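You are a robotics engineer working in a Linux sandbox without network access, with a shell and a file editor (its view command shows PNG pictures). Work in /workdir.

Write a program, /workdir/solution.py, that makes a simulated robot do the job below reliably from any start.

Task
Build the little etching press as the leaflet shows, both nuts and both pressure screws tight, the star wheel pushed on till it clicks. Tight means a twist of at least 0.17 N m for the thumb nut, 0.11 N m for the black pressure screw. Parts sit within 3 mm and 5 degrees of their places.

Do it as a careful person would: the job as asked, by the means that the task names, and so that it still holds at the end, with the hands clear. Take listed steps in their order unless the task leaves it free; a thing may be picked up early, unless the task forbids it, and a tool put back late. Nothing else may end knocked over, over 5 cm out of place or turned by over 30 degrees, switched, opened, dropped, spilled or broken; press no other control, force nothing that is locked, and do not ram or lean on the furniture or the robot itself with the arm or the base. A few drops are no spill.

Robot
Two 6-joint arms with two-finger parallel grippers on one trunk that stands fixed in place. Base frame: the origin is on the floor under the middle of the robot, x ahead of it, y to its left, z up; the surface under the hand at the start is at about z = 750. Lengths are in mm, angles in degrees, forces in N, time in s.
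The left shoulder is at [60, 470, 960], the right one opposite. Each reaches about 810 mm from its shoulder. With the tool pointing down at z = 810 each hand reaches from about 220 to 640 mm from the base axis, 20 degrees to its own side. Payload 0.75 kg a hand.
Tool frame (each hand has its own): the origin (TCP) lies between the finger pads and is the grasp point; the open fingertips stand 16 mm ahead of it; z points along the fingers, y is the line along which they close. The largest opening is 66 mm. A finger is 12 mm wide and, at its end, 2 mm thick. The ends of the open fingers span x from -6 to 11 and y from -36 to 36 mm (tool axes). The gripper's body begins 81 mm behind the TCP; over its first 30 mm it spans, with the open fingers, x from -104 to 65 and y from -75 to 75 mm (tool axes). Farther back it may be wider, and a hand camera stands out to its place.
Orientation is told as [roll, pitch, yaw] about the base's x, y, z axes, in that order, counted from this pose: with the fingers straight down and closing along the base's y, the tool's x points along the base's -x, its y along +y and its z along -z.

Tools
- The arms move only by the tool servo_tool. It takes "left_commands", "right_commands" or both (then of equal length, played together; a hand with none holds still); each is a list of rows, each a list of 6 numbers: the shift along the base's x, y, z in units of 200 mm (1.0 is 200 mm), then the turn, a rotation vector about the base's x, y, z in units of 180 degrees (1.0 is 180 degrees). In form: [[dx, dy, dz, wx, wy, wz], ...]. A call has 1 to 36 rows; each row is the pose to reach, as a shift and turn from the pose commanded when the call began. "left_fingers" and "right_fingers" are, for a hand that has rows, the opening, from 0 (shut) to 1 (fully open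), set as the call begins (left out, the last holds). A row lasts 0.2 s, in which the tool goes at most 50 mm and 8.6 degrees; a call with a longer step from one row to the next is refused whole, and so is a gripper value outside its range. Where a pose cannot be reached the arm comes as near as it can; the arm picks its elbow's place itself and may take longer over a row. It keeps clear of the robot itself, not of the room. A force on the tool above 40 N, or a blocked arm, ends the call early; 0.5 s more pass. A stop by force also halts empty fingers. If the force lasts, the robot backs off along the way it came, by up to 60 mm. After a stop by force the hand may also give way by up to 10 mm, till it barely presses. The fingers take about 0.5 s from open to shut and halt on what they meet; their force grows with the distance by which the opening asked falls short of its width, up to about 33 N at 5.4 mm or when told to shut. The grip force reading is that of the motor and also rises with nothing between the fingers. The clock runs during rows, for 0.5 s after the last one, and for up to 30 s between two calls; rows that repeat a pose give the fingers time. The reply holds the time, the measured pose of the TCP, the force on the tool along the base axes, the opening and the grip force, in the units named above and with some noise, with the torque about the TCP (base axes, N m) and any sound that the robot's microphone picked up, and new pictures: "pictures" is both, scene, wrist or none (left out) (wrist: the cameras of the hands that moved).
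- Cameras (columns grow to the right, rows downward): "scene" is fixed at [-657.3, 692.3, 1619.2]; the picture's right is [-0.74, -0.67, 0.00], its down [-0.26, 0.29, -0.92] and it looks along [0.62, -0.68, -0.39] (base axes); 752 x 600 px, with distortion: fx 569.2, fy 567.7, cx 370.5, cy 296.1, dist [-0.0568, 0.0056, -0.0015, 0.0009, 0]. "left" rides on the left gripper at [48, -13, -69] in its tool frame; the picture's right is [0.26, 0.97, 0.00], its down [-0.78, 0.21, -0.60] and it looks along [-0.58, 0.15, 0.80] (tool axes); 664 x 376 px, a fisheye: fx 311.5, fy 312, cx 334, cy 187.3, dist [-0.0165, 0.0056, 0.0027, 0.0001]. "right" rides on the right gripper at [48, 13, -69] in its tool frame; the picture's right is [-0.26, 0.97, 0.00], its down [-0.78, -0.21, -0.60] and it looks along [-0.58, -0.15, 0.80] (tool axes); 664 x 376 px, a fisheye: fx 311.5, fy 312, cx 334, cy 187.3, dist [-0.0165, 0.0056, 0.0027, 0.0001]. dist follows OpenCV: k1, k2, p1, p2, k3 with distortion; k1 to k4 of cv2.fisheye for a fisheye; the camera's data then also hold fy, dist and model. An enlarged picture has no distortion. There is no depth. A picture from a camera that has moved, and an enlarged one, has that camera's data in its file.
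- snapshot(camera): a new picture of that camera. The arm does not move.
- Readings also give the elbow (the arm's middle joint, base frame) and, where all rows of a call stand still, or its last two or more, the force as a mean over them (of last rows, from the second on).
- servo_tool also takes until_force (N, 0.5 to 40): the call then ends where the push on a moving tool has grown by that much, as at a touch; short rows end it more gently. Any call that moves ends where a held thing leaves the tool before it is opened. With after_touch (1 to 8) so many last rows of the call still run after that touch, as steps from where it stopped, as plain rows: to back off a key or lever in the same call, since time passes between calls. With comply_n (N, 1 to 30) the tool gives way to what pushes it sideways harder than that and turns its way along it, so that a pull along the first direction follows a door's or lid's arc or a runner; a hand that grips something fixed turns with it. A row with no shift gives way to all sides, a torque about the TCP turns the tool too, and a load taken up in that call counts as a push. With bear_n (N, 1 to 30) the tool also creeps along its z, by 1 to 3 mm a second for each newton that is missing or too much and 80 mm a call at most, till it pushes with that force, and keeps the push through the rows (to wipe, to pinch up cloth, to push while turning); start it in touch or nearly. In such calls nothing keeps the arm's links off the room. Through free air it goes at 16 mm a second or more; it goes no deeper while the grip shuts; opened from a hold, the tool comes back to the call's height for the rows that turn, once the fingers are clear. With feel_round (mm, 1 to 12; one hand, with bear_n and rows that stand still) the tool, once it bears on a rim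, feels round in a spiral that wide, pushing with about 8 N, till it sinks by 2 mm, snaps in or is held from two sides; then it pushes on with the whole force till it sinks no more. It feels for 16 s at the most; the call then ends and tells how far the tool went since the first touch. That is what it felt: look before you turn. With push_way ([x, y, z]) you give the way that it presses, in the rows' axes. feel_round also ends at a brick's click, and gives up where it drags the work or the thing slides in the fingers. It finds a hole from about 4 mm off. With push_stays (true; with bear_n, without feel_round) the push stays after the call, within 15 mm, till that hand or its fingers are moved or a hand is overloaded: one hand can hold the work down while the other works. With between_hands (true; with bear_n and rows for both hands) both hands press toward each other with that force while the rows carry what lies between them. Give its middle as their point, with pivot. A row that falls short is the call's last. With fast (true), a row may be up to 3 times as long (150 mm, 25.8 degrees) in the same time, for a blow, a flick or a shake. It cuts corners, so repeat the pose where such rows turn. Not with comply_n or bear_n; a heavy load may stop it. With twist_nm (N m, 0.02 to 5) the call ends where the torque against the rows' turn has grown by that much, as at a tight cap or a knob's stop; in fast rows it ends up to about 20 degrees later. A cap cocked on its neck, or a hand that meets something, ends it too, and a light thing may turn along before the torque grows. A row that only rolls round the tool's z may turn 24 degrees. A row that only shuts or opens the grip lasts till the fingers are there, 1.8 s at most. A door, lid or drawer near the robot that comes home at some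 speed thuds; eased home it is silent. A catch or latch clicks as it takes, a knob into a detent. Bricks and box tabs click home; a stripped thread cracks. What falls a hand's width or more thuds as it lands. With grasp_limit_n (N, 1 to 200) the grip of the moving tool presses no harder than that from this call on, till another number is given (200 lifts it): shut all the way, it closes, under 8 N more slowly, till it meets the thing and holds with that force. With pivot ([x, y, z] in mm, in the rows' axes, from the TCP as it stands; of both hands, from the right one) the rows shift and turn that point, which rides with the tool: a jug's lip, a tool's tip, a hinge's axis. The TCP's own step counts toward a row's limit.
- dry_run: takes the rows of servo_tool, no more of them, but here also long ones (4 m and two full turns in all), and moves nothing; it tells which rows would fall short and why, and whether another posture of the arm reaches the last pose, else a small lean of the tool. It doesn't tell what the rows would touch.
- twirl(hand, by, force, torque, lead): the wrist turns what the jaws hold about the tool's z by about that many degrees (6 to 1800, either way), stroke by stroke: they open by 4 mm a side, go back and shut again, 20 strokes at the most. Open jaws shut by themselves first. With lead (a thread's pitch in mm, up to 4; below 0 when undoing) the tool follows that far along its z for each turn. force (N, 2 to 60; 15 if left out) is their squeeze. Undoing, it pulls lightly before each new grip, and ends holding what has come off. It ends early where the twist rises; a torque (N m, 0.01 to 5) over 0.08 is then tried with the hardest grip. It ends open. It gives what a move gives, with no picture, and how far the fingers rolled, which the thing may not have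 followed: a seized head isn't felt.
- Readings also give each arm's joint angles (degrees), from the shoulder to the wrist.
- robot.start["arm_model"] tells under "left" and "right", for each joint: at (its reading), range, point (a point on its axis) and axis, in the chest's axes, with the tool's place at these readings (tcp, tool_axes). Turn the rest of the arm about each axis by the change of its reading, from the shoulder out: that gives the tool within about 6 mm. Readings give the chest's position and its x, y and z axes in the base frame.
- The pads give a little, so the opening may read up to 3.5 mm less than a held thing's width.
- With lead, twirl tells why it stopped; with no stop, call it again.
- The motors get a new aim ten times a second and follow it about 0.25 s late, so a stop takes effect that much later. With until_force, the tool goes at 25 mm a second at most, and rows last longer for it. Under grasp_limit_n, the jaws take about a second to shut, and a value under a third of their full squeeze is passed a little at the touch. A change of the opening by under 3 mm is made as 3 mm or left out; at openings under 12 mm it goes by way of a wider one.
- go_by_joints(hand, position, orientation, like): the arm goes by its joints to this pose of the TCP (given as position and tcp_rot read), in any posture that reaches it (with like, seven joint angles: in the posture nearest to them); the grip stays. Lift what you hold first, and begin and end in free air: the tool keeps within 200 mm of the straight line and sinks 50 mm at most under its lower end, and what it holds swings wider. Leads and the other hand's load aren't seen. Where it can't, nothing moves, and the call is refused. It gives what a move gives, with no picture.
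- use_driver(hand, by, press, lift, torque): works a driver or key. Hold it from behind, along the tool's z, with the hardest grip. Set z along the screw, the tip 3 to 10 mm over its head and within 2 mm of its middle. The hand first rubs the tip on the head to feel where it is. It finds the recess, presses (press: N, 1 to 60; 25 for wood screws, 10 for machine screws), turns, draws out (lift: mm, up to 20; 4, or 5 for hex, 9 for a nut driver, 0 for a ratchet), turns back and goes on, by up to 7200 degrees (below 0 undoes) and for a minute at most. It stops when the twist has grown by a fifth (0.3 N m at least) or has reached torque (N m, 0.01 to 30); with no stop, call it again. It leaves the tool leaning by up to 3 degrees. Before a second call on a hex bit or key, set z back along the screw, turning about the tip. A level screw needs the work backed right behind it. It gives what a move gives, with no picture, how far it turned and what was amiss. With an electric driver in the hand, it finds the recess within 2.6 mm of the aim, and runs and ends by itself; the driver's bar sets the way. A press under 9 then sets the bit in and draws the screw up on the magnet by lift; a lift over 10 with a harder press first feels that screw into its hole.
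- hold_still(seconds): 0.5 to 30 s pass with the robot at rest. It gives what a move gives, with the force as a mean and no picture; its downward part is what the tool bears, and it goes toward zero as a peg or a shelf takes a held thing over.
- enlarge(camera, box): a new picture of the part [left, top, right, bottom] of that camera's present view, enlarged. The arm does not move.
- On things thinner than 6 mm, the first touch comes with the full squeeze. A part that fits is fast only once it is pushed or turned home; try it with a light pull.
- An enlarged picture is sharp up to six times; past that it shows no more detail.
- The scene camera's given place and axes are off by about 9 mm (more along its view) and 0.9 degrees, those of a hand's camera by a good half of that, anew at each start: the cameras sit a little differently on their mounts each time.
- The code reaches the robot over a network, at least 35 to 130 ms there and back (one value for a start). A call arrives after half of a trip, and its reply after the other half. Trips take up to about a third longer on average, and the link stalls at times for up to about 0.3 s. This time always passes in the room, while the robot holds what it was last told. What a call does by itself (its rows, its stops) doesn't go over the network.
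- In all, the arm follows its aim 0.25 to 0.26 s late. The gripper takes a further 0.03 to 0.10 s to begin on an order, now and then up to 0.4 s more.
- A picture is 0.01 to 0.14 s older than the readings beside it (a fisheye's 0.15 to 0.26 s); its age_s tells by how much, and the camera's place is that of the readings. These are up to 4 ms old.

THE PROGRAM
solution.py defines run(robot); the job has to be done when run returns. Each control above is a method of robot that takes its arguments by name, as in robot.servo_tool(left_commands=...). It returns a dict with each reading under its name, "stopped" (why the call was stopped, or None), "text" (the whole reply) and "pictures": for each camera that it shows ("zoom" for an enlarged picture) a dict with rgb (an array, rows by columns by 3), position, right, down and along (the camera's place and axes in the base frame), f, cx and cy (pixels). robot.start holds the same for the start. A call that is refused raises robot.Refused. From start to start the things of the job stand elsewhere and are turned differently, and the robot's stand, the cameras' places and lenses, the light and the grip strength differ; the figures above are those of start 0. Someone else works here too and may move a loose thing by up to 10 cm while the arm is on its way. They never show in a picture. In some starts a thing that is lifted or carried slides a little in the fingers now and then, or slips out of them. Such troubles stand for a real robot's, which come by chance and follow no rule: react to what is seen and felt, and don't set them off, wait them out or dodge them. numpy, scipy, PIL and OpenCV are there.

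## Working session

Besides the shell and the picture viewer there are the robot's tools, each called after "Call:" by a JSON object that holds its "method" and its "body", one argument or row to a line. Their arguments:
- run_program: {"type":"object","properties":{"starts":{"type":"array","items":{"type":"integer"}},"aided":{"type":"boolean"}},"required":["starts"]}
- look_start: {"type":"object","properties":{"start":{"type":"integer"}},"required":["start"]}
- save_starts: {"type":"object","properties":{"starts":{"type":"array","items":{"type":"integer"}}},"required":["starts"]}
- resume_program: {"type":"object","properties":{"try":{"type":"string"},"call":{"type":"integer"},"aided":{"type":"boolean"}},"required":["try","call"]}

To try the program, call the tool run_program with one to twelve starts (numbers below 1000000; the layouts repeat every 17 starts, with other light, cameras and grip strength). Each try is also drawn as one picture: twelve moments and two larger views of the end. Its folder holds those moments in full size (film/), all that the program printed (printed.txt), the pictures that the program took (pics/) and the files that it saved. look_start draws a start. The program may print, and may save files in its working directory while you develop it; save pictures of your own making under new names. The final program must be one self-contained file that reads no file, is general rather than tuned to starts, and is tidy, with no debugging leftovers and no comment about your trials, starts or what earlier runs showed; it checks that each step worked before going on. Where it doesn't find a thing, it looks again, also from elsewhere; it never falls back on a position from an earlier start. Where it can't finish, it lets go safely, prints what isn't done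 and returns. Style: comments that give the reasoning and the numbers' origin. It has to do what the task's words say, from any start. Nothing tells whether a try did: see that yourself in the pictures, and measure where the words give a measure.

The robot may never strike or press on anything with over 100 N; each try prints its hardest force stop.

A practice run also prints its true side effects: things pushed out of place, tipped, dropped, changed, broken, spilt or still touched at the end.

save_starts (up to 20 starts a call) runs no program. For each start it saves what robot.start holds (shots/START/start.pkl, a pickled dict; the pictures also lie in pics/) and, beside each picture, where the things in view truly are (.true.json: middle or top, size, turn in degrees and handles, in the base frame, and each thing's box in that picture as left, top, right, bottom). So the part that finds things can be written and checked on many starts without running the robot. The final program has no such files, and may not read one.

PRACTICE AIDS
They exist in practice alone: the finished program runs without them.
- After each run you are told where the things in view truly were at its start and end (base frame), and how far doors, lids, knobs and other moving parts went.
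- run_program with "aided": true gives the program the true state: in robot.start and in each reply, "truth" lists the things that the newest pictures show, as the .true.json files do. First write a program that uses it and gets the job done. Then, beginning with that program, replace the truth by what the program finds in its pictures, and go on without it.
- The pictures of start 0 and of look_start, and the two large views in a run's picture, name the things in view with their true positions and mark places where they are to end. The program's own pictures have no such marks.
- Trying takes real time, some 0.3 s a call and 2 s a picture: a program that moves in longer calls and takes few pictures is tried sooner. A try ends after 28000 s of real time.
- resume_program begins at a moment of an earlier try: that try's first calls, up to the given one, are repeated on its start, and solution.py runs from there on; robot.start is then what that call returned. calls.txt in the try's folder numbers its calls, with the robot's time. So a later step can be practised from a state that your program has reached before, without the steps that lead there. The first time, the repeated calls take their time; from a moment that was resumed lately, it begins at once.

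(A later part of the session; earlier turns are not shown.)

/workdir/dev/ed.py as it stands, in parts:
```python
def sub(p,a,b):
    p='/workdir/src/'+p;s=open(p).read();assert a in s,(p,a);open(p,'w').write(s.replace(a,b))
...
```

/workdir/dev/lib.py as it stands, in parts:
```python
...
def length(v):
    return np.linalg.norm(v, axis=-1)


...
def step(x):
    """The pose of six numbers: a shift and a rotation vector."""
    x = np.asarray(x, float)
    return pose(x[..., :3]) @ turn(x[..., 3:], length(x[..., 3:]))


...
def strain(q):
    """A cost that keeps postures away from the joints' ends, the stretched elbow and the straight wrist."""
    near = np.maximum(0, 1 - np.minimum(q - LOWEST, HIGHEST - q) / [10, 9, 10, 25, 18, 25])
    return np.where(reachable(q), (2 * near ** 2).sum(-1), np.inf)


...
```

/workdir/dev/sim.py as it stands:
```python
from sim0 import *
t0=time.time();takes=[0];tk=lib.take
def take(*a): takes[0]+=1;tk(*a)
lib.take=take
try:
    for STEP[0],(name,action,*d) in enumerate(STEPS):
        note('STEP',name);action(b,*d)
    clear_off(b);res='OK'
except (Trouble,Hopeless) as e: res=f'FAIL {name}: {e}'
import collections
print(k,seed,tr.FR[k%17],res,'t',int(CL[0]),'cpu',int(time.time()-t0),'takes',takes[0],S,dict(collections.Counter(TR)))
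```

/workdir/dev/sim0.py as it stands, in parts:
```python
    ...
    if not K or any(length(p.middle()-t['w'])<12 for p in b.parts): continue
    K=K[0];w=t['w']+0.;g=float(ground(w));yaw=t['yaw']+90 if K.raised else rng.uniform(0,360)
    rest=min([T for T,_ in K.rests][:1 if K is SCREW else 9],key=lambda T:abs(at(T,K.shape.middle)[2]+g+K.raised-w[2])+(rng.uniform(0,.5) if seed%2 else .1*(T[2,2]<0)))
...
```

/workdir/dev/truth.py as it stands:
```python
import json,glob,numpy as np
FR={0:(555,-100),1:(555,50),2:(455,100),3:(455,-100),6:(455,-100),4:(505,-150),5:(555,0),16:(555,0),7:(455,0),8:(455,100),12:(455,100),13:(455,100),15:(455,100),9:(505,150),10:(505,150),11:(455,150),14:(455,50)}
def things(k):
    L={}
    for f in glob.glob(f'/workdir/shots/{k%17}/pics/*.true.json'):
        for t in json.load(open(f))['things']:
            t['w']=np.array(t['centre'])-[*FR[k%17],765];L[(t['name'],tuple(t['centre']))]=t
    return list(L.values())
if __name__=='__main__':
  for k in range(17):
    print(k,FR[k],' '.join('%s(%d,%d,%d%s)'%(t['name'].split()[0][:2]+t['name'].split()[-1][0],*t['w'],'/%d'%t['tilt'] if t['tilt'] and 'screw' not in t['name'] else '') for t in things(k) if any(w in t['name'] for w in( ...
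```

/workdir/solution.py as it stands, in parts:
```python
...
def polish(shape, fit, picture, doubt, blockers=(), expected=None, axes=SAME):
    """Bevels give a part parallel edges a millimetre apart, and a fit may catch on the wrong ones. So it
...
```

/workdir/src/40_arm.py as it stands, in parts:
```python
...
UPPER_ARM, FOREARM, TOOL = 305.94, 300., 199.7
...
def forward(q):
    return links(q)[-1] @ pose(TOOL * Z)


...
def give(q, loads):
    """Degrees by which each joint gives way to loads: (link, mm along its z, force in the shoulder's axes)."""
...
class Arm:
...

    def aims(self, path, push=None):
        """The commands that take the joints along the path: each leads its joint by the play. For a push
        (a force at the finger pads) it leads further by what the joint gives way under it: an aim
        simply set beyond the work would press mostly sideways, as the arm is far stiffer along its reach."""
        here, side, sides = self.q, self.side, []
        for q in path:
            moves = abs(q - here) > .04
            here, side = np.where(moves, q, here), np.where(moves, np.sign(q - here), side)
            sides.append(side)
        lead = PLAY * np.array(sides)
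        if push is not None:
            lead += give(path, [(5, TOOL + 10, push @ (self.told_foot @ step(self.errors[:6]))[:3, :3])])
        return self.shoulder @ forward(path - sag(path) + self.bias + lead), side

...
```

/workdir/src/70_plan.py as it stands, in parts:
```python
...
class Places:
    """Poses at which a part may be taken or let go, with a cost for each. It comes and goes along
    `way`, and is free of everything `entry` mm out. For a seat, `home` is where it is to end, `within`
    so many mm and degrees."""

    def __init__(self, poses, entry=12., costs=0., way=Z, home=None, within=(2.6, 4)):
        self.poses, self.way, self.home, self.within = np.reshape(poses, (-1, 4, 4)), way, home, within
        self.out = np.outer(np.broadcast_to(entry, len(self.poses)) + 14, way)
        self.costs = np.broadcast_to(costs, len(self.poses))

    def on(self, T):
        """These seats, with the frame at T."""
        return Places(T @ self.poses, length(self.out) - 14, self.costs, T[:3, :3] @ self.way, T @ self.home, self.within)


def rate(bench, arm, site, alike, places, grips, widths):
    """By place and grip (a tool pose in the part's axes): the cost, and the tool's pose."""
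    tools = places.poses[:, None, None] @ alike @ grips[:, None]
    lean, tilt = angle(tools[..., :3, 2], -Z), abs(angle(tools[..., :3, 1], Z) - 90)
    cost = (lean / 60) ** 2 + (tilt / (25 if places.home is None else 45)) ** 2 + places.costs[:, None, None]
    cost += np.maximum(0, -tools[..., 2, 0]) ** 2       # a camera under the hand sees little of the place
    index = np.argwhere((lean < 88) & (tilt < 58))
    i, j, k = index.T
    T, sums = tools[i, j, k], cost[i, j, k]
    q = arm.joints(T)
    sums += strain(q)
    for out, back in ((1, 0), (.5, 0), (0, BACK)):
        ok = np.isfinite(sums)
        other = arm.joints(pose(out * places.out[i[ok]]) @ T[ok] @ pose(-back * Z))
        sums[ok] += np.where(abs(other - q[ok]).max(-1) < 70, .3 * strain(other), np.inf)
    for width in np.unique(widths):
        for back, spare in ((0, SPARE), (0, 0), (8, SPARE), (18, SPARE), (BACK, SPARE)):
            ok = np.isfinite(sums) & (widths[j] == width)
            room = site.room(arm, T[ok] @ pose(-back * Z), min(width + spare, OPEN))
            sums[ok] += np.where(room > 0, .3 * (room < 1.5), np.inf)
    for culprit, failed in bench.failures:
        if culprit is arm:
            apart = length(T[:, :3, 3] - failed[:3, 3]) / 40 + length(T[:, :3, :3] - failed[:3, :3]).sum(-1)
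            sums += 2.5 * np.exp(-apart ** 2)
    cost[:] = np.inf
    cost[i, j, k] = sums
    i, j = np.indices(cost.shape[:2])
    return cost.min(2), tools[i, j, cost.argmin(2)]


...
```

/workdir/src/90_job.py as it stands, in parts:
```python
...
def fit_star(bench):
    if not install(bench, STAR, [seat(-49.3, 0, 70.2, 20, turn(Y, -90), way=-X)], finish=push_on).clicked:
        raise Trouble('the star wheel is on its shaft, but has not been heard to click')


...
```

```bash
cd /workdir/dev; export OMP_NUM_THREADS=1 OPENBLAS_NUM_THREADS=1; time (for s in 0 1; do for k in $(seq 0 16); do echo $k $s; done; done | timeout 570 xargs -P2 -L1 python sim.py > /tmp/o1 2>&1); cut -c1-330 /tmp/o1
```

```text
0 0 (555, -100) OK t 2138 cpu 18 takes 19 [124, 148, 120, 156, 'F16'] {}
1 0 (555, 50) FAIL near pressure screw: lost t 1852 cpu 22 takes 19 [84, 136, 92] {(15, 'LOSE pressure screw'): 1}
2 0 (455, 100) OK t 2038 cpu 16 takes 18 [160, 324, 164, 320, 'F13'] {}
3 0 (455, -100) OK t 1957 cpu 21 takes 17 [324, 320, 172, 320, 'F16'] {}
4 0 (505, -150) OK t 2025 cpu 19 takes 18 [180, 320, 156, 324, 'F16'] {}
5 0 (555, 0) OK t 2298 cpu 13 takes 17 [76, 124, 56, 112, 'F16'] {}
7 0 (455, 0) OK t 2043 cpu 15 takes 17 [128, 172, 116, 148, 'F16'] {}
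6 0 (455, -100) OK t 1984 cpu 22 takes 18 [320, 320, 164, 320, 'F16'] {}
8 0 (455, 100) OK t 1977 cpu 17 takes 17 [160, 320, 164, 320, 'F14'] {}
9 0 (505, 150) OK t 2022 cpu 24 takes 18 [148, 320, 144, 320, 'F10'] {}
10 0 (505, 150) OK t 2015 cpu 24 takes 18 [148, 320, 156, 324, 'F11'] {}
11 0 (455, 150) OK t 2070 cpu 24 takes 20 [320, 324, 324, 320, 'F12'] {}
12 0 (455, 100) OK t 2007 cpu 15 takes 17 [152, 320, 168, 324, 'F13'] {}
14 0 (455, 50) OK t 2049 cpu 20 takes 17 [136, 320, 140, 324, 'F15'] {}
13 0 (455, 100) OK t 2111 cpu 29 takes 20 [176, 320, 320, 320, 'F14'] {}
16 0 (555, 0) OK t 2298 cpu 15 takes 17 [76, 120, 56, 112, 'F16'] {}
15 0 (455, 100) OK t 2042 cpu 20 takes 18 [152, 320, 156, 316, 'F13'] {}
0 1 (555, -100) OK t 2229 cpu 27 takes 21 [120, 136, 112, 144, 'F16'] {}
1 1 (555, 50) FAIL near pressure screw: lost t 1980 cpu 37 takes 22 [84, 140, 96] {(15, 'LOSE pressure screw'): 1}
2 1 (455, 100) OK t 2028 cpu 21 takes 18 [152, 320, 168, 320, 'F13'] {}
3 1 (455, -100) OK t 2048 cpu 29 takes 19 [320, 320, 164, 320, 'F16'] {}
4 1 (505, -150) FAIL near pressure screw: lost t 1779 cpu 42 takes 20 [324, 324, 160] {(15, 'LOSE pressure screw'): 1}
5 1 (555, 0) OK t 2561 cpu 31 takes 23 [68, 116, 56, 112, 'F16'] {}
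6 1 (455, -100) FAIL near tall block: lost t 549 cpu 24 takes 12 [] {(9, 'LOSE tall bearing block'): 1}
7 1 (455, 0) OK t 2294 cpu 34 takes 22 [136, 320, 120, 156, 'F16'] {}
9 1 (505, 150) OK t 1993 cpu 14 takes 17 [152, 320, 152, 324, 'F11'] {}
8 1 (455, 100) OK t 2283 cpu 46 takes 24 [168, 316, 324, 320, 'F13'] {}
10 1 (505, 150) OK t 2100 cpu 29 takes 19 [152, 324, 152, 320, 'F10'] {}
11 1 (455, 150) OK t 2046 cpu 28 takes 19 [320, 316, 320, 320, 'F11'] {}
12 1 (455, 100) OK t 2259 cpu 42 takes 23 [144, 320, 156, 320, 'F13'] {}
13 1 (455, 100) OK t 2298 cpu 48 takes 24 [160, 316, 172, 320, 'F13'] {}
14 1 (455, 50) OK t 2126 cpu 30 takes 20 [136, 320, 140, 320, 'F16'] {}
15 1 (455, 100) OK t 2231 cpu 39 takes 22 [168, 320, 180, 324, 'F13'] {}
16 1 (555, 0) OK t 2352 cpu 26 takes 20 [84, 120, 64, 112, 'F16'] {}
real	7m49.166s
user	15m11.158s
sys	0m15.420s
```

```bash
cd /tmp; for f in sim_1_0 sim_1_1 sim_4_1 sim_6_1; do grep "plan " $f.txt | tail -1; done; cd /workdir/dev; python truth.py
```

```text
1852 plan pressure screw [ 115.  -333.    -1.3] take [inf inf] finish [0.1 0.6] direct [inf inf] best [inf inf]
1980 plan pressure screw [ 115.  -333.    -1.3] take [inf inf] finish [0.1 0.6] direct [inf inf] best [inf inf]
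1779 plan pressure screw [ -23.  -411.    -1.3] take [inf inf] finish [0.8 0. ] direct [inf inf] best [inf inf]
549 plan tall bearing block [-211. -410.   -1.] take [inf inf] finish [0.4 0. ] direct [inf inf] best [inf inf]
0 (555, -100) shb(-106,149,1) tab(-203,103,8) shb(-177,346,1) tab(-118,-432,-2) thn(-192,-320,2) thn(-190,-219,2) bls(-138,-315,9) bls(39,-408,9) liw(57,-245,13)
1 (555, 50) shb(-185,145,1) tab(-137,-87,8) shb(-6,414,1) tab(-151,-333,8) thn(-113,-4,2) thn(-202,-92,2) bls(-172,-178,9) bls(115,-333,9) liw(57,-245,13)
2 (455, 100) shb(-132,89,1) tab(-210,-300,8) shb(-161,276,1) tab(-190,-86,8) thn(-205,-366,2) thn(-161,-156,2) bls(-121,-353,9) bls(48,-416,9) liw(128,-273,6/7)
3 (455, -100) shb(-69,151,1) tab(-53,-433,-2) shb(-152,341,1) tab(-193,-361,8) thn(-213,-126,2) thn(-164,-91,2) bls(-41,-387,10) bls(81,-151,10) liw(128,-311,6/10)
4 (505, -150) shb(-189,141,1) tab(-198,-281,8) shb(-87,438,-9) tab(-101,-24,8) thn(-122,-128,2) thn(-199,-357,2) bls(-228,-424,-1) bls(-23,-411,1) liw(57,-245,13)
5 (555, 0) shb(-212,143,1) tab(-190,-444,-6/90) shb(-184,341,1) tab(-86,-155,8) thn(-97,-397,2) thn(-114,-110,2) bls(70,-423,9) bls(20,-150,9) liw(77,-332,13)
6 (455, -100) shb(-63,125,1) tab(-157,-353,8) shb(-197,354,1) tab(-211,-410,8) thn(-146,-267,2) thn(-95,-74,2) bls(-74,-125,9) bls(77,-393,9) liw(60,-171,13)
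7 (455, 0) shb(-104,79,1) tab(-127,-115,8) shb(-3,241,1) tab(-42,-409,8) thn(67,-430,-6/27) thn(-129,-365,2) bls(-226,-479,-1) bls(31,-349,9) liw(57,-245,13)
8 (455, 100) shb(-50,146,1) tab(-198,-360,8) shb(-171,351,1) tab(-43,-358,8) thn(-125,-97,2) thn(-209,-175,2) bls(-169,-285,9) bls(44,-357,9) liw(57,-245,13)
9 (505, 150) shb(-91,127,1) tab(-178,-118,8) shb(-37,392,1) tab(-218,82,7/5) thn(-120,-102,2) thn(-176,-432,-3/90) bls(-190,-305,9) bls(205,-362,-5) liw(57,-245,13)
10 (505, 150) shb(-156,91,1) tab(-216,-219,8) shb(-162,295,1) tab(-22,-438,-6/90) thn(-111,-394,2) thn(-160,-321,2) bls(-156,-113,9) bls(28,-229,9) liw(95,-391,13)
11 (455, 150) shb(-117,120,1) tab(-142,-139,8) shb(-181,346,1) tab(-201,-188,8) thn(-143,-439,-8) thn(-57,-433,-8) bls(-16,-442,-1) bls(30,-357,10) liw(57,-245,13)
12 (455, 100) shb(-196,166,1) tab(-72,-242,8) shb(-27,403,1) tab(-160,-117,8) thn(-127,-367,2) thn(-189,-376,2) bls(-182,-269,9) bls(29,-382,9) liw(57,-245,13)
13 (455, 100) shb(-99,-1,1) tab(-100,-455,-6/90) shb(-206,231,1) tab(-130,-316,8) thn(-185,-339,2) thn(-179,-430,-6/26) bls(-154,-243,9) bls(51,-343,9) liw(57,-245,13)
14 (455, 50) shb(-54,134,1) tab(-113,-143,8) shb(-213,339,1) tab(50,-430,-2) thn(-134,-410,2) thn(-139,-320,2) bls(-54,-544,-1) bls(93,-372,9) liw(125,-284,11/15)
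15 (455, 100) shb(-66,139,1) tab(-135,-411,8) shb(-189,284,1) tab(-92,-60,8) thn(-32,-364,2) thn(-210,-267,2) bls(-141,-363,9) bls(34,-157,9) liw(111,-359,13)
16 (555, 0) shb(-209,129,1) tab(-127,-400,8) shb(-194,351,1) tab(-208,-415,7/6) thn(-181,-272,2) thn(58,-430,-6/25) bls(-210,-316,9) bls(21,-362,9) liw(111,-335,13)
```

```bash
cd /workdir/dev; cat > /tmp/e.py <<'E'
from ed import *
sub('40_arm.py','''    def aims(self, path, push=None):''','''    def yielding(self, q, push):
        """Degrees by which the joints give way when the finger pads push with that force."""
        return give(q, [(5, TOOL + 10, push @ (self.told_foot @ step(self.errors[:6]))[:3, :3])])

    def aims(self, path, push=None):''')
sub('40_arm.py','lead += give(path, [(5, TOOL + 10, push @ (self.told_foot @ step(self.errors[:6]))[:3, :3])])','lead += self.yielding(path, push)')
sub('70_plan.py','''    so many mm and degrees."""

    def __init__(self, poses, entry=12., costs=0., way=Z, home=None, within=(2.6, 4)):
        self.poses, self.way, self.home, self.within = np.reshape(poses, (-1, 4, 4)), way, home, within
''','''    so many mm and degrees; it may take a `push` (N) to get there."""

    def __init__(self, poses, entry=12., costs=0., way=Z, home=None, within=(2.6, 4), push=0):
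        self.poses, self.way, self.home, self.within, self.push = np.reshape(poses, (-1, 4, 4)), way, home, within, push
''')
sub('70_plan.py','''T[:3, :3] @ self.way, T @ self.home, self.within)''','''T[:3, :3] @ self.way, T @ self.home,
                      self.within, self.push)''')
sub('70_plan.py','''    sums += strain(q)
''','''    sums += strain(q)
    if places.push:     # the posture that gives way least can push hardest
        sums += .35 * length((forward(q + arm.yielding(q, -places.push * places.way)) - forward(q))[:, :3, 3])
''')
sub('90_job.py','way=-X)]','way=-X, push=20)]')
E
PYTHONPATH=. python /tmp/e.py; python build.py; python lint.py; sed -i 's/g=float(ground(w));/g=-5. if w[2]>0 else -15.;/' sim0.py;  export OMP_NUM_THREADS=1 OPENBLAS_NUM_THREADS=1; for k in 1 9 11 14 4 13; do echo $k 0; done | timeout 570 xargs -P2 -L1 python sim.py > /tmp/o1 2>&1; cut -c1-330 /tmp/o1; grep -A4 "STEP star" /tmp/sim_9_0.txt | cut -c1-200
```

```text
1 0 (555, 50) OK t 2327 cpu 25 takes 22 [84, 136, 92, 132, 'F16'] {}
9 0 (505, 150) OK t 2059 cpu 28 takes 19 [148, 320, 144, 320, 'F16'] {}
14 0 (455, 50) OK t 2063 cpu 18 takes 17 [136, 320, 140, 324, 'F16'] {}
11 0 (455, 150) OK t 2061 cpu 23 takes 20 [320, 324, 324, 320, 'F16'] {}
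4 0 (505, -150) OK t 2019 cpu 20 takes 18 [180, 320, 156, 324, 'F16'] {}
13 0 (455, 100) OK t 2144 cpu 32 takes 21 [176, 320, 320, 320, 'F16'] {}
1954 STEP star wheel
1954 plan star wheel [  57. -245.   13.] take [inf 0.1] finish [13.9 41.3] direct [ inf 42.4] best [ inf 19.6]
1954 take right star wheel lean 15.0 t 1653.92
1969   near 20 [-0.5  0.7  1.7 -0.  -0.2 -0.1]
1971   near 7 [-0.3  0.6 -0.1 -0.  -0.2  0.2]
```

```bash
cd /workdir
grep -c DEV solution.py
```

```text
48
```

Call:
{"method": "run_program", "body": {
  "starts": [51,52,53,55,56,58,60,61,62,64,65,67],
  "aided": true
}}

```text
start 51: the program ran to its end; ended at 2787 s after 1622 calls; force stops 0; side effects: none; picture: runs/044_start51/film.png
truly, at the start (base frame, mm): short bearing block middle [449.0, 49.0, 766.0], turned -59.0 degrees; tall bearing block middle [352.0, 3.0, 773.0], turned 55.0 degrees; guide roller middle [480.0, 190.0, 775.0], turned -90.0 degrees; short bearing block middle [378.0, 246.0, 766.0], turned 168.0 degrees; guide roller middle [480.0, 255.0, 775.0], turned -90.0 degrees; lower roller middle [485.0, 100.0, 782.0], turned -90.0 degrees; long-shafted roller middle [485.0, -300.0, 782.0], turned -90.0 degrees; little press bed middle [610.0, 180.0, 773.0], turned -90.0 degrees; felt pad middle [385.0, -100.0, 772.0], turned -90.0 degrees; crosshead middle [500.0, -395.0, 773.0], turned -90.0 degrees; thumb nut middle [363.0, -420.0, 767.0], turned 47.0 degrees; thumb nut middle [365.0, -319.0, 767.0], turned 104.0 degrees; black pressure screw middle [417.0, -415.0, 774.0], turned 58.0 degrees; black pressure screw middle [594.0, -508.0, 774.0], turned 44.0 degrees; little star wheel middle [612.0, -345.0, 778.0], turned -90.0 degrees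; little press work board middle [500.0, -100.0, 763.0], turned -90.0 degrees
truly, at the end (base frame, mm): short bearing block middle [517.0, -99.0, 782.0], turned 90.0 degrees; tall bearing block middle [517.0, -99.0, 852.0], turned -90.0 degrees; guide roller middle [557.0, -27.0, 799.0], turned -90.0 degrees; tall bearing block middle [595.0, -99.0, 852.0], turned 90.0 degrees; guide roller middle [555.0, -171.0, 799.0], turned -90.0 degrees; lower roller middle [557.0, -99.0, 792.0], turned 90.0 degrees; long-shafted roller middle [547.0, -99.0, 835.0], turned -89.0 degrees; little press bed middle [557.0, -98.0, 811.0], turned -91.0 degrees; felt pad middle [556.0, -100.0, 818.0], turned -91.0 degrees; crosshead middle [555.0, -100.0, 873.0], turned 90.0 degrees; thumb nut middle [595.0, -120.0, 884.0], turned -64.0 degrees; thumb nut middle [517.0, -78.0, 884.0], turned 178.0 degrees; black pressure screw middle [594.0, -100.0, 891.0], turned 169.0 degrees; black pressure screw middle [516.0, -100.0, 891.0], turned 56.0 degrees; little star wheel middle [489.0, -100.0, 835.0], turned 90.0 degrees; blue t-shirt middle [542.0, 691.0, 760.0], its own corners (two of the hem, then the upper outer ends) [[342.0, 842.0, 752.0], [365.0, 530.0, 752.0], [654.0, 479.0, 754.0], [639.0, 864.0, 751.0]], the middle of its top edge [650.0, 692.0, 752.0], 56% lying open
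Stopped, as the felt is off the middle. Not done: last look at bed and felt

start 52: the program ran to its end; ended at 3165 s after 1928 calls; force stops 0; side effects: none; picture: runs/044_start52/film.png
truly, at the start (base frame, mm): short bearing block middle [370.0, 195.0, 766.0], turned -117.0 degrees; tall bearing block middle [418.0, -37.0, 773.0], turned -103.0 degrees; guide roller middle [480.0, 340.0, 775.0], turned -90.0 degrees; short bearing block middle [549.0, 464.0, 766.0], turned -176.0 degrees; tall bearing block middle [404.0, -283.0, 773.0], turned -76.0 degrees; guide roller middle [480.0, 405.0, 775.0], turned -90.0 degrees; lower roller middle [485.0, 250.0, 782.0], turned -90.0 degrees; long-shafted roller middle [484.0, -150.0, 782.0], turned -90.0 degrees; little press bed middle [610.0, 330.0, 773.0], turned -90.0 degrees; felt pad middle [385.0, 50.0, 772.0], turned -90.0 degrees; crosshead middle [500.0, -245.0, 773.0], turned -90.0 degrees; thumb nut middle [442.0, 46.0, 767.0], turned 15.0 degrees; thumb nut middle [353.0, -42.0, 767.0], turned -89.0 degrees; black pressure screw middle [383.0, -128.0, 774.0], turned -119.0 degrees; black pressure screw middle [670.0, -284.0, 774.0], turned 73.0 degrees; little star wheel middle [612.0, -195.0, 778.0], turned -90.0 degrees
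truly, at the end (base frame, mm): tall bearing block middle [597.0, 49.0, 852.0], turned 90.0 degrees; guide roller middle [557.0, 120.0, 799.0], turned -90.0 degrees; short bearing block middle [519.0, 48.0, 782.0], turned -90.0 degrees; tall bearing block middle [519.0, 48.0, 852.0], turned -90.0 degrees; guide roller middle [558.0, -23.0, 799.0], turned 90.0 degrees; lower roller middle [558.0, 48.0, 792.0], turned 90.0 degrees; long-shafted roller middle [548.0, 49.0, 835.0], turned -89.0 degrees; little press bed middle [559.0, 47.0, 811.0], turned -89.0 degrees; felt pad middle [561.0, 46.0, 818.0], turned -90.0 degrees; crosshead middle [558.0, 48.0, 873.0], turned -89.0 degrees; thumb nut middle [520.0, 70.0, 884.0], turned -29.0 degrees; thumb nut middle [598.0, 28.0, 884.0], turned -1.0 degrees; black pressure screw middle [519.0, 48.0, 891.0], turned 107.0 degrees; black pressure screw middle [597.0, 49.0, 891.0], turned 179.0 degrees; little star wheel middle [490.0, 48.0, 835.0], turned 91.0 degrees
The press is built.

start 53: the program ran to its end; ended at 698 s after 545 calls; force stops 0; side effects: none; picture: runs/044_start53/film.png
truly, at the start (base frame, mm): short bearing block middle [323.0, 189.0, 766.0], turned -3.0 degrees; tall bearing block middle [245.0, -200.0, 773.0], turned 62.0 degrees; guide roller middle [380.0, 390.0, 775.0], turned -90.0 degrees; short bearing block middle [294.0, 376.0, 766.0], turned 104.0 degrees; tall bearing block middle [265.0, 14.0, 773.0], turned 177.0 degrees; guide roller middle [380.0, 455.0, 775.0], turned -90.0 degrees; lower roller middle [385.0, 300.0, 782.0], turned -90.0 degrees; long-shafted roller middle [384.0, -100.0, 782.0], turned -90.0 degrees; little press bed middle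 [510.0, 380.0, 773.0], turned -90.0 degrees; felt pad middle [285.0, 100.0, 772.0], turned -90.0 degrees; crosshead middle [400.0, -195.0, 773.0], turned -90.0 degrees; thumb nut middle [250.0, -266.0, 767.0], turned -4.0 degrees; thumb nut middle [294.0, -56.0, 767.0], turned 1.0 degrees; black pressure screw middle [334.0, -253.0, 774.0], turned 146.0 degrees; black pressure screw middle [503.0, -316.0, 774.0], turned -135.0 degrees; little star wheel middle [583.0, -173.0, 771.0], turned 0.0 degrees
truly, at the end (base frame, mm): short bearing block middle [494.0, 100.0, 782.0], turned -90.0 degrees; tall bearing block middle [245.0, -200.0, 773.0], turned 62.0 degrees; guide roller middle [380.0, 390.0, 775.0], turned -90.0 degrees; short bearing block middle [416.0, 100.0, 782.0], turned -90.0 degrees; tall bearing block middle [265.0, 14.0, 773.0], turned 177.0 degrees; guide roller middle [380.0, 455.0, 775.0], turned -90.0 degrees; lower roller middle [385.0, 300.0, 782.0], turned -90.0 degrees; long-shafted roller middle [384.0, -100.0, 782.0], turned -90.0 degrees; little press bed middle [510.0, 380.0, 773.0], turned -90.0 degrees; felt pad middle [285.0, 100.0, 772.0], turned -90.0 degrees; crosshead middle [400.0, -195.0, 773.0], turned -90.0 degrees; thumb nut middle [250.0, -266.0, 767.0], turned -4.0 degrees; thumb nut middle [294.0, -56.0, 767.0], turned 1.0 degrees; black pressure screw middle [335.0, -252.0, 775.0], turned 62.0 degrees; black pressure screw middle [505.0, -318.0, 775.0], turned -48.0 degrees; little star wheel middle [583.0, -175.0, 771.0], turned 0.0 degrees
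Stopped, as the lower roller is nowhere to be seen. Not done: lower roller, right guide roller, left guide roller, bed, felt, long-shafted roller, far tall block, near tall block, crosshead, far thumb nut, near thumb nut, look at the bed, far pressure screw, near pressure screw, star wheel, last look at bed and felt

start 55: the program ran to its end; ended at 2444 s after 1386 calls; force stops 0; side effects: none; picture: runs/044_start55/film.png
truly, at the start (base frame, mm): short bearing block middle [316.0, -9.0, 766.0], turned 178.0 degrees; tall bearing block middle [307.0, -431.0, 773.0], turned 57.0 degrees; guide roller middle [430.0, 140.0, 775.0], turned -90.0 degrees; short bearing block middle [418.0, 288.0, 756.0], turned 82.0 degrees; tall bearing block middle [404.0, -174.0, 773.0], turned 118.0 degrees; guide roller middle [430.0, 205.0, 775.0], turned -90.0 degrees; lower roller middle [435.0, 50.0, 782.0], turned -90.0 degrees; long-shafted roller middle [435.0, -350.0, 782.0], turned -90.0 degrees; little press bed middle [560.0, 130.0, 773.0], turned -90.0 degrees; felt pad middle [335.0, -150.0, 772.0], turned -90.0 degrees; crosshead middle [450.0, -445.0, 773.0], turned -90.0 degrees; thumb nut middle [383.0, -278.0, 767.0], turned 75.0 degrees; thumb nut middle [306.0, -507.0, 767.0], turned -109.0 degrees; black pressure screw middle [277.0, -574.0, 764.0], turned -144.0 degrees; black pressure screw middle [482.0, -561.0, 766.0], turned -158.0 degrees; little star wheel middle [562.0, -395.0, 778.0], turned -90.0 degrees
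truly, at the end (base frame, mm): short bearing block middle [548.0, -148.0, 782.0], turned 90.0 degrees; guide roller middle [511.0, -220.0, 799.0], turned 90.0 degrees; short bearing block middle [470.0, -148.0, 782.0], turned 90.0 degrees; tall bearing block middle [471.0, -148.0, 852.0], turned -90.0 degrees; guide roller middle [510.0, -76.0, 799.0], turned 90.0 degrees; lower roller middle [510.0, -148.0, 792.0], turned -90.0 degrees; long-shafted roller middle [500.0, -148.0, 835.0], turned -90.0 degrees; little press bed middle [510.0, -148.0, 811.0], turned 90.0 degrees; felt pad middle [510.0, -148.0, 818.0], turned -89.0 degrees; crosshead middle [510.0, -148.0, 873.0], turned -90.0 degrees; thumb nut middle [548.0, -169.0, 884.0], turned 136.0 degrees; thumb nut middle [470.0, -127.0, 884.0], turned -36.0 degrees; black pressure screw middle [471.0, -148.0, 891.0], turned -106.0 degrees; little star wheel middle [442.0, -148.0, 835.0], turned 86.0 degrees; blue t-shirt middle [492.0, 641.0, 760.0], its own corners (two of the hem, then the upper outer ends) [[292.0, 792.0, 752.0], [315.0, 480.0, 752.0], [604.0, 429.0, 754.0], [589.0, 814.0, 751.0]], the middle of its top edge [600.0, 642.0, 752.0], 56% lying open
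The press is built.

start 56: the program ran to its end; ended at 3042 s after 1959 calls; force stops 0; side effects: none; picture: runs/044_start56/film.png
truly, at the start (base frame, mm): short bearing block middle [343.0, 143.0, 766.0], turned -9.0 degrees; tall bearing block middle [365.0, -444.0, 759.0], turned 39.0 degrees; guide roller middle [480.0, 290.0, 775.0], turned -90.0 degrees; short bearing block middle [371.0, 341.0, 766.0], turned -78.0 degrees; tall bearing block middle [469.0, -155.0, 773.0], turned 23.0 degrees; guide roller middle [480.0, 355.0, 775.0], turned -90.0 degrees; lower roller middle [485.0, 200.0, 782.0], turned -90.0 degrees; long-shafted roller middle [484.0, -200.0, 782.0], turned -90.0 degrees; little press bed middle [610.0, 280.0, 773.0], turned -90.0 degrees; felt pad middle [385.0, 0.0, 772.0], turned -90.0 degrees; crosshead middle [500.0, -295.0, 773.0], turned -90.0 degrees; thumb nut middle [458.0, -397.0, 767.0], turned 167.0 degrees; thumb nut middle [441.0, -110.0, 767.0], turned 156.0 degrees; black pressure screw middle [625.0, -423.0, 774.0], turned -124.0 degrees; black pressure screw middle [575.0, -150.0, 774.0], turned -91.0 degrees; little star wheel middle [632.0, -332.0, 778.0], turned -178.0 degrees
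truly, at the end (base frame, mm): tall bearing block middle [598.0, -1.0, 852.0], turned 90.0 degrees; guide roller middle [558.0, 70.0, 799.0], turned -90.0 degrees; tall bearing block middle [520.0, -1.0, 852.0], turned 90.0 degrees; lower roller middle [557.0, -2.0, 792.0], turned -90.0 degrees; long-shafted roller middle [549.0, -1.0, 835.0], turned -90.0 degrees; little press bed middle [558.0, 0.0, 811.0], turned -90.0 degrees; felt pad middle [559.0, -3.0, 818.0], turned -91.0 degrees; crosshead middle [559.0, -2.0, 873.0], turned -90.0 degrees; thumb nut middle [520.0, 20.0, 884.0], turned -177.0 degrees; black pressure screw middle [598.0, -2.0, 891.0], turned -97.0 degrees; black pressure screw middle [520.0, -2.0, 891.0], turned -176.0 degrees; little star wheel middle [491.0, -1.0, 835.0], turned -91.0 degrees; blue t-shirt middle [542.0, 791.0, 760.0], its own corners (two of the hem, then the upper outer ends) [[342.0, 941.0, 752.0], [365.0, 630.0, 752.0], [655.0, 579.0, 754.0], [639.0, 964.0, 751.0]], the middle of its top edge [650.0, 791.0, 752.0], 56% lying open
The press is built.

start 58: the program ran to its end; ended at 1107 s after 798 calls; force stops 0; side effects: none; picture: runs/044_start58/film.png
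truly, at the start (base frame, mm): short bearing block middle [351.0, 79.0, 766.0], turned 121.0 degrees; tall bearing block middle [328.0, -115.0, 773.0], turned 153.0 degrees; guide roller middle [380.0, 290.0, 775.0], turned -90.0 degrees; short bearing block middle [452.0, 241.0, 766.0], turned -20.0 degrees; tall bearing block middle [413.0, -409.0, 773.0], turned -33.0 degrees; guide roller middle [380.0, 355.0, 775.0], turned -90.0 degrees; lower roller middle [385.0, 200.0, 782.0], turned -90.0 degrees; long-shafted roller middle [384.0, -200.0, 782.0], turned -90.0 degrees; little press bed middle [510.0, 280.0, 773.0], turned -90.0 degrees; felt pad middle [285.0, 0.0, 772.0], turned -90.0 degrees; crosshead middle [400.0, -295.0, 773.0], turned -90.0 degrees; thumb nut middle [522.0, -430.0, 759.0], turned 13.0 degrees; thumb nut middle [326.0, -365.0, 767.0], turned 139.0 degrees; black pressure screw middle [229.0, -479.0, 764.0], turned 84.0 degrees; black pressure screw middle [486.0, -349.0, 774.0], turned -50.0 degrees; little star wheel middle [512.0, -245.0, 778.0], turned -90.0 degrees
truly, at the end (base frame, mm): short bearing block middle [416.0, 0.0, 782.0], turned 90.0 degrees; tall bearing block middle [328.0, -115.0, 773.0], turned 153.0 degrees; short bearing block middle [494.0, 0.0, 782.0], turned -90.0 degrees; tall bearing block middle [413.0, -409.0, 773.0], turned -33.0 degrees; guide roller middle [456.0, -73.0, 799.0], turned -90.0 degrees; lower roller middle [456.0, 0.0, 792.0], turned -90.0 degrees; long-shafted roller middle [384.0, -200.0, 782.0], turned -90.0 degrees; little press bed middle [456.0, 0.0, 811.0], turned 90.0 degrees; felt pad middle [454.0, 0.0, 818.0], turned -90.0 degrees; crosshead middle [400.0, -295.0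, 773.0], turned -90.0 degrees; thumb nut middle [326.0, -365.0, 767.0], turned 139.0 degrees; black pressure screw middle [229.0, -479.0, 764.0], turned 84.0 degrees; black pressure screw middle [484.0, -350.0, 775.0], turned -139.0 degrees; little star wheel middle [512.0, -245.0, 778.0], turned -90.0 degrees; blue t-shirt middle [442.0, 791.0, 760.0], its own corners (two of the hem, then the upper outer ends) [[242.0, 942.0, 752.0], [265.0, 630.0, 752.0], [555.0, 579.0, 754.0], [539.0, 964.0, 751.0]], the middle of its top edge [550.0, 791.0, 752.0], 56% lying open
truly, parts that move: wet room sliding door slides from 0 (shut) to 1060 (open) mm: 1060 at the start, 1060 to 1060 on the way, 1060 at the end
Stopped, as the long-shafted roller is nowhere to be seen. Not done: long-shafted roller, far tall block, near tall block, crosshead, far thumb nut, near thumb nut, look at the bed, far pressure screw, near pressure screw, star wheel, last look at bed and felt

start 60: the program ran to its end; ended at 2346 s after 1365 calls; force stops 0; side effects: none; picture: runs/044_start60/film.png
truly, at the start (base frame, mm): short bearing block middle [414.0, 277.0, 766.0], turned 147.0 degrees; tall bearing block middle [327.0, 32.0, 773.0], turned -133.0 degrees; guide roller middle [430.0, 440.0, 775.0], turned -90.0 degrees; short bearing block middle [468.0, 542.0, 766.0], turned -141.0 degrees; tall bearing block middle [287.0, 232.0, 772.0], turned -179.0 degrees; guide roller middle [430.0, 505.0, 775.0], turned -90.0 degrees; lower roller middle [435.0, 350.0, 782.0], turned -90.0 degrees; long-shafted roller middle [434.0, -50.0, 782.0], turned -90.0 degrees; little press bed middle [560.0, 430.0, 773.0], turned -90.0 degrees; felt pad middle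 [335.0, 150.0, 772.0], turned -90.0 degrees; crosshead middle [450.0, -145.0, 773.0], turned -90.0 degrees; thumb nut middle [385.0, 48.0, 767.0], turned -178.0 degrees; thumb nut middle [329.0, -282.0, 762.0], turned 178.0 degrees; black pressure screw middle [315.0, -155.0, 774.0], turned -71.0 degrees; black pressure screw middle [710.0, -212.0, 760.0], turned -72.0 degrees; little star wheel middle [562.0, -95.0, 778.0], turned -90.0 degrees
truly, at the end (base frame, mm): short bearing block middle [469.0, 149.0, 782.0], turned -90.0 degrees; tall bearing block middle [469.0, 149.0, 852.0], turned 90.0 degrees; guide roller middle [508.0, 221.0, 799.0], turned -90.0 degrees; tall bearing block middle [547.0, 149.0, 852.0], turned -90.0 degrees; guide roller middle [506.0, 77.0, 799.0], turned 90.0 degrees; lower roller middle [508.0, 149.0, 792.0], turned -90.0 degrees; long-shafted roller middle [499.0, 149.0, 835.0], turned -91.0 degrees; little press bed middle [507.0, 149.0, 811.0], turned -91.0 degrees; felt pad middle [507.0, 151.0, 818.0], turned 89.0 degrees; crosshead middle [508.0, 148.0, 873.0], turned 90.0 degrees; thumb nut middle [547.0, 128.0, 884.0], turned 17.0 degrees; thumb nut middle [469.0, 170.0, 884.0], turned -48.0 degrees; black pressure screw middle [547.0, 148.0, 891.0], turned -171.0 degrees; black pressure screw middle [469.0, 148.0, 891.0], turned -79.0 degrees; little star wheel middle [441.0, 150.0, 835.0], turned 87.0 degrees
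Stopped, as the felt is off the middle. Not done: last look at bed and felt

start 61: the program ran to its end; ended at 681 s after 542 calls; force stops 0; side effects: none; picture: runs/044_start61/film.png
truly, at the start (base frame, mm): short bearing block middle [349.0, 241.0, 766.0], turned 136.0 degrees; tall bearing block middle [289.0, -69.0, 773.0], turned -107.0 degrees; guide roller middle [430.0, 440.0, 775.0], turned -90.0 degrees; short bearing block middle [343.0, 445.0, 766.0], turned -84.0 degrees; tall bearing block middle [483.0, -288.0, 759.0], turned -41.0 degrees; guide roller middle [430.0, 505.0, 775.0], turned -90.0 degrees; lower roller middle [435.0, 350.0, 782.0], turned -90.0 degrees; long-shafted roller middle [435.0, -50.0, 782.0], turned -90.0 degrees; little press bed middle [560.0, 430.0, 773.0], turned -90.0 degrees; felt pad middle [335.0, 150.0, 772.0], turned -90.0 degrees; crosshead middle [450.0, -145.0, 773.0], turned -90.0 degrees; thumb nut middle [394.0, -244.0, 767.0], turned -174.0 degrees; thumb nut middle [345.0, -171.0, 767.0], turned -115.0 degrees; black pressure screw middle [349.0, 37.0, 774.0], turned 141.0 degrees; black pressure screw middle [533.0, -79.0, 774.0], turned -103.0 degrees; little star wheel middle [600.0, -241.0, 778.0], turned 175.0 degrees
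truly, at the end (base frame, mm): short bearing block middle [466.0, 150.0, 782.0], turned -90.0 degrees; tall bearing block middle [289.0, -69.0, 773.0], turned -107.0 degrees; guide roller middle [430.0, 440.0, 775.0], turned -90.0 degrees; short bearing block middle [544.0, 150.0, 782.0], turned 90.0 degrees; tall bearing block middle [483.0, -288.0, 759.0], turned -41.0 degrees; guide roller middle [430.0, 505.0, 775.0], turned -90.0 degrees; lower roller middle [435.0, 350.0, 782.0], turned -90.0 degrees; long-shafted roller middle [434.0, -50.0, 782.0], turned -90.0 degrees; little press bed middle [560.0, 430.0, 773.0], turned -90.0 degrees; felt pad middle [335.0, 150.0, 772.0], turned -90.0 degrees; crosshead middle [450.0, -145.0, 773.0], turned -90.0 degrees; thumb nut middle [394.0, -244.0, 767.0], turned -174.0 degrees; thumb nut middle [345.0, -171.0, 767.0], turned -115.0 degrees; black pressure screw middle [350.0, 39.0, 775.0], turned 52.0 degrees; black pressure screw middle [535.0, -80.0, 775.0], turned -15.0 degrees; little star wheel middle [600.0, -241.0, 778.0], turned 175.0 degrees
Stopped, as the lower roller is nowhere to be seen. Not done: lower roller, right guide roller, left guide roller, bed, felt, long-shafted roller, far tall block, near tall block, crosshead, far thumb nut, near thumb nut, look at the bed, far pressure screw, near pressure screw, star wheel, last look at bed and felt

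start 62: the program ran to its end; ended at 1053 s after 793 calls; force stops 0; side effects: none; picture: runs/044_start62/film.png
truly, at the start (base frame, mm): short bearing block middle [338.0, 270.0, 766.0], turned -14.0 degrees; tall bearing block middle [313.0, 11.0, 773.0], turned 149.0 degrees; guide roller middle [380.0, 440.0, 775.0], turned -90.0 degrees; short bearing block middle [274.0, 496.0, 766.0], turned 4.0 degrees; tall bearing block middle [254.0, -38.0, 773.0], turned 74.0 degrees; guide roller middle [380.0, 505.0, 775.0], turned -90.0 degrees; lower roller middle [385.0, 350.0, 782.0], turned -90.0 degrees; long-shafted roller middle [384.0, -50.0, 782.0], turned -90.0 degrees; little press bed middle [510.0, 430.0, 773.0], turned -90.0 degrees; felt pad middle [285.0, 150.0, 772.0], turned -90.0 degrees; crosshead middle [400.0, -145.0, 773.0], turned -90.0 degrees; thumb nut middle [312.0, -289.0, 757.0], turned 78.0 degrees; thumb nut middle [398.0, -283.0, 757.0], turned 173.0 degrees; black pressure screw middle [439.0, -292.0, 764.0], turned -88.0 degrees; black pressure screw middle [485.0, -207.0, 775.0], turned 79.0 degrees; little star wheel middle [512.0, -95.0, 778.0], turned -90.0 degrees
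truly, at the end (base frame, mm): tall bearing block middle [416.0, 150.0, 852.0], turned 91.0 degrees; short bearing block middle [416.0, 150.0, 782.0], turned 90.0 degrees; tall bearing block middle [494.0, 150.0, 852.0], turned -90.0 degrees; guide roller middle [456.0, 78.0, 799.0], turned 90.0 degrees; lower roller middle [453.0, 150.0, 792.0], turned -90.0 degrees; long-shafted roller middle [444.0, 149.0, 835.0], turned -90.0 degrees; little press bed middle [456.0, 151.0, 811.0], turned 89.0 degrees; felt pad middle [456.0, 149.0, 818.0], turned 89.0 degrees; crosshead middle [365.0, -76.0, 776.0], turned -100.0 degrees; thumb nut middle [312.0, -289.0, 757.0], turned 78.0 degrees; thumb nut middle [398.0, -283.0, 757.0], turned 173.0 degrees; black pressure screw middle [439.0, -292.0, 764.0], turned -88.0 degrees; black pressure screw middle [485.0, -207.0, 775.0], turned 79.0 degrees; little star wheel middle [512.0, -95.0, 778.0], turned -90.0 degrees
Stopped, as the crosshead is nowhere to be seen. Not done: crosshead, far thumb nut, near thumb nut, look at the bed, far pressure screw, near pressure screw, star wheel, last look at bed and felt

start 64: the program ran to its end; ended at 732 s after 484 calls; force stops 0; side effects: minipress felt is still touched; picture: runs/044_start64/film.png
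truly, at the start (base frame, mm): short bearing block middle [356.0, 99.0, 766.0], turned -47.0 degrees; tall bearing block middle [355.0, -355.0, 759.0], turned -164.0 degrees; guide roller middle [380.0, 390.0, 775.0], turned -90.0 degrees; short bearing block middle [249.0, 331.0, 766.0], turned 11.0 degrees; tall bearing block middle [325.0, -216.0, 773.0], turned -71.0 degrees; guide roller middle [380.0, 455.0, 775.0], turned -90.0 degrees; lower roller middle [385.0, 300.0, 782.0], turned -90.0 degrees; long-shafted roller middle [384.0, -100.0, 782.0], turned -90.0 degrees; little press bed middle [510.0, 380.0, 773.0], turned -90.0 degrees; felt pad middle [285.0, 100.0, 772.0], turned -90.0 degrees; crosshead middle [400.0, -195.0, 773.0], turned -90.0 degrees; thumb nut middle [270.0, -239.0, 767.0], turned 82.0 degrees; thumb nut middle [276.0, -330.0, 759.0], turned 136.0 degrees; black pressure screw middle [301.0, -143.0, 774.0], turned -69.0 degrees; black pressure screw middle [506.0, -243.0, 774.0], turned 0.0 degrees; little star wheel middle [512.0, -145.0, 778.0], turned -90.0 degrees
truly, at the end (base frame, mm): short bearing block middle [416.0, 100.0, 782.0], turned 90.0 degrees; tall bearing block middle [355.0, -355.0, 759.0], turned -164.0 degrees; guide roller middle [454.0, 171.0, 799.0], turned -90.0 degrees; tall bearing block middle [325.0, -216.0, 773.0], turned -71.0 degrees; guide roller middle [456.0, 27.0, 799.0], turned 90.0 degrees; lower roller middle [456.0, 99.0, 792.0], turned -90.0 degrees; long-shafted roller middle [385.0, -100.0, 782.0], turned -90.0 degrees; little press bed middle [455.0, 97.0, 811.0], turned 90.0 degrees; felt pad middle [458.0, 99.0, 904.0], turned 91.0 degrees; crosshead middle [400.0, -195.0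, 773.0], turned -90.0 degrees; thumb nut middle [270.0, -239.0, 767.0], turned 82.0 degrees; thumb nut middle [276.0, -330.0, 759.0], turned 136.0 degrees; black pressure screw middle [303.0, -143.0, 775.0], turned 21.0 degrees; black pressure screw middle [506.0, -245.0, 775.0], turned -90.0 degrees; little star wheel middle [512.0, -145.0, 778.0], turned -90.0 degrees; little press frame middle [455.0, 100.0, 825.0], turned -90.0 degrees
Stopped, as the felt is not in place. Not done: felt, long-shafted roller, far tall block, near tall block, crosshead, far thumb nut, near thumb nut, look at the bed, far pressure screw, near pressure screw, star wheel, last look at bed and felt

start 65: the program ran to its end; ended at 2471 s after 1423 calls; force stops 0; side effects: none; picture: runs/044_start65/film.png
truly, at the start (base frame, mm): short bearing block middle [401.0, 184.0, 766.0], turned -138.0 degrees; tall bearing block middle [342.0, -93.0, 773.0], turned -32.0 degrees; guide roller middle [380.0, 340.0, 775.0], turned -90.0 degrees; short bearing block middle [242.0, 389.0, 766.0], turned 124.0 degrees; tall bearing block middle [505.0, -380.0, 763.0], turned -178.0 degrees; guide roller middle [380.0, 405.0, 775.0], turned -90.0 degrees; lower roller middle [385.0, 250.0, 782.0], turned -90.0 degrees; long-shafted roller middle [385.0, -150.0, 782.0], turned -90.0 degrees; little press bed middle [510.0, 330.0, 773.0], turned -90.0 degrees; felt pad middle [285.0, 50.0, 772.0], turned -90.0 degrees; crosshead middle [400.0, -245.0, 773.0], turned -90.0 degrees; thumb nut middle [321.0, -360.0, 767.0], turned 102.0 degrees; thumb nut middle [316.0, -270.0, 767.0], turned -114.0 degrees; black pressure screw middle [401.0, -494.0, 764.0], turned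 -89.0 degrees; black pressure screw middle [548.0, -322.0, 774.0], turned -115.0 degrees; little star wheel middle [580.0, -234.0, 776.0], turned -92.0 degrees
truly, at the end (base frame, mm): short bearing block middle [419.0, 49.0, 782.0], turned -90.0 degrees; guide roller middle [457.0, -23.0, 799.0], turned -90.0 degrees; tall bearing block middle [420.0, 49.0, 852.0], turned 90.0 degrees; lower roller middle [458.0, 48.0, 792.0], turned 90.0 degrees; long-shafted roller middle [450.0, 48.0, 835.0], turned -90.0 degrees; little press bed middle [459.0, 48.0, 811.0], turned 90.0 degrees; felt pad middle [459.0, 47.0, 818.0], turned -90.0 degrees; crosshead middle [458.0, 48.0, 873.0], turned -90.0 degrees; thumb nut middle [419.0, 70.0, 884.0], turned -66.0 degrees; thumb nut middle [497.0, 27.0, 884.0], turned 77.0 degrees; black pressure screw middle [497.0, 47.0, 891.0], turned -76.0 degrees; black pressure screw middle [419.0, 48.0, 891.0], turned -164.0 degrees; little star wheel middle [391.0, 49.0, 835.0], turned -90.0 degrees; blue t-shirt middle [442.0, 841.0, 760.0], its own corners (two of the hem, then the upper outer ends) [[242.0, 992.0, 752.0], [265.0, 680.0, 752.0], [554.0, 629.0, 754.0], [539.0, 1014.0, 751.0]], the middle of its top edge [550.0, 842.0, 752.0], 56% lying open
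truly, parts that move: wet room sliding door slides from 0 (shut) to 1060 (open) mm: 1060 at the start, 1060 to 1060 on the way, 1060 at the end
The press is built.

start 67: the program ran to its end; ended at 1027 s after 769 calls; force stops 0; side effects: minipress screw1 on the floor; picture: runs/044_start67/film.png
truly, at the start (base frame, mm): short bearing block middle [346.0, 129.0, 766.0], turned 123.0 degrees; tall bearing block middle [428.0, -400.0, 773.0], turned -147.0 degrees; guide roller middle [480.0, 290.0, 775.0], turned -90.0 degrees; short bearing block middle [361.0, 351.0, 766.0], turned -115.0 degrees; tall bearing block middle [347.0, -415.0, 772.0], turned 87.0 degrees; guide roller middle [480.0, 355.0, 775.0], turned -90.0 degrees; lower roller middle [485.0, 200.0, 782.0], turned -90.0 degrees; long-shafted roller middle [484.0, -200.0, 782.0], turned -90.0 degrees; little press bed middle [610.0, 280.0, 773.0], turned -90.0 degrees; felt pad middle [385.0, 0.0, 772.0], turned -90.0 degrees; crosshead middle [500.0, -295.0, 773.0], turned -90.0 degrees; thumb nut middle [374.0, -272.0, 767.0], turned -117.0 degrees; thumb nut middle [613.0, -430.0, 759.0], turned 102.0 degrees; black pressure screw middle [345.0, -316.0, 774.0], turned 83.0 degrees; black pressure screw middle [576.0, -362.0, 774.0], turned 32.0 degrees; little star wheel middle [666.0, -335.0, 778.0], turned 89.0 degrees
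truly, at the end (base frame, mm): short bearing block middle [594.0, 0.0, 782.0], turned 90.0 degrees; tall bearing block middle [428.0, -400.0, 773.0], turned -147.0 degrees; guide roller middle [556.0, 71.0, 799.0], turned -90.0 degrees; short bearing block middle [516.0, 0.0, 782.0], turned 90.0 degrees; tall bearing block middle [347.0, -415.0, 772.0], turned 87.0 degrees; guide roller middle [555.0, -73.0, 799.0], turned -90.0 degrees; lower roller middle [555.0, 0.0, 792.0], turned 90.0 degrees; long-shafted roller middle [484.0, -200.0, 782.0], turned -90.0 degrees; little press bed middle [554.0, -1.0, 811.0], turned -90.0 degrees; felt pad middle [555.0, -3.0, 818.0], turned -89.0 degrees; crosshead middle [500.0, -295.0, 773.0], turned -90.0 degrees; thumb nut middle [374.0, -272.0, 767.0], turned -117.0 degrees; thumb nut middle [613.0, -430.0, 759.0], turned 102.0 degrees; black pressure screw middle [177.0, -301.0, 14.0], turned -100.0 degrees; black pressure screw middle [578.0, -361.0, 775.0], turned 25.0 degrees; little star wheel middle [666.0, -335.0, 778.0], turned 89.0 degrees
Stopped, as the felt is nowhere to be seen. Not done: felt, long-shafted roller, far tall block, near tall block, crosshead, far thumb nut, near thumb nut, look at the bed, far pressure screw, near pressure screw, star wheel, last look at bed and felt
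```

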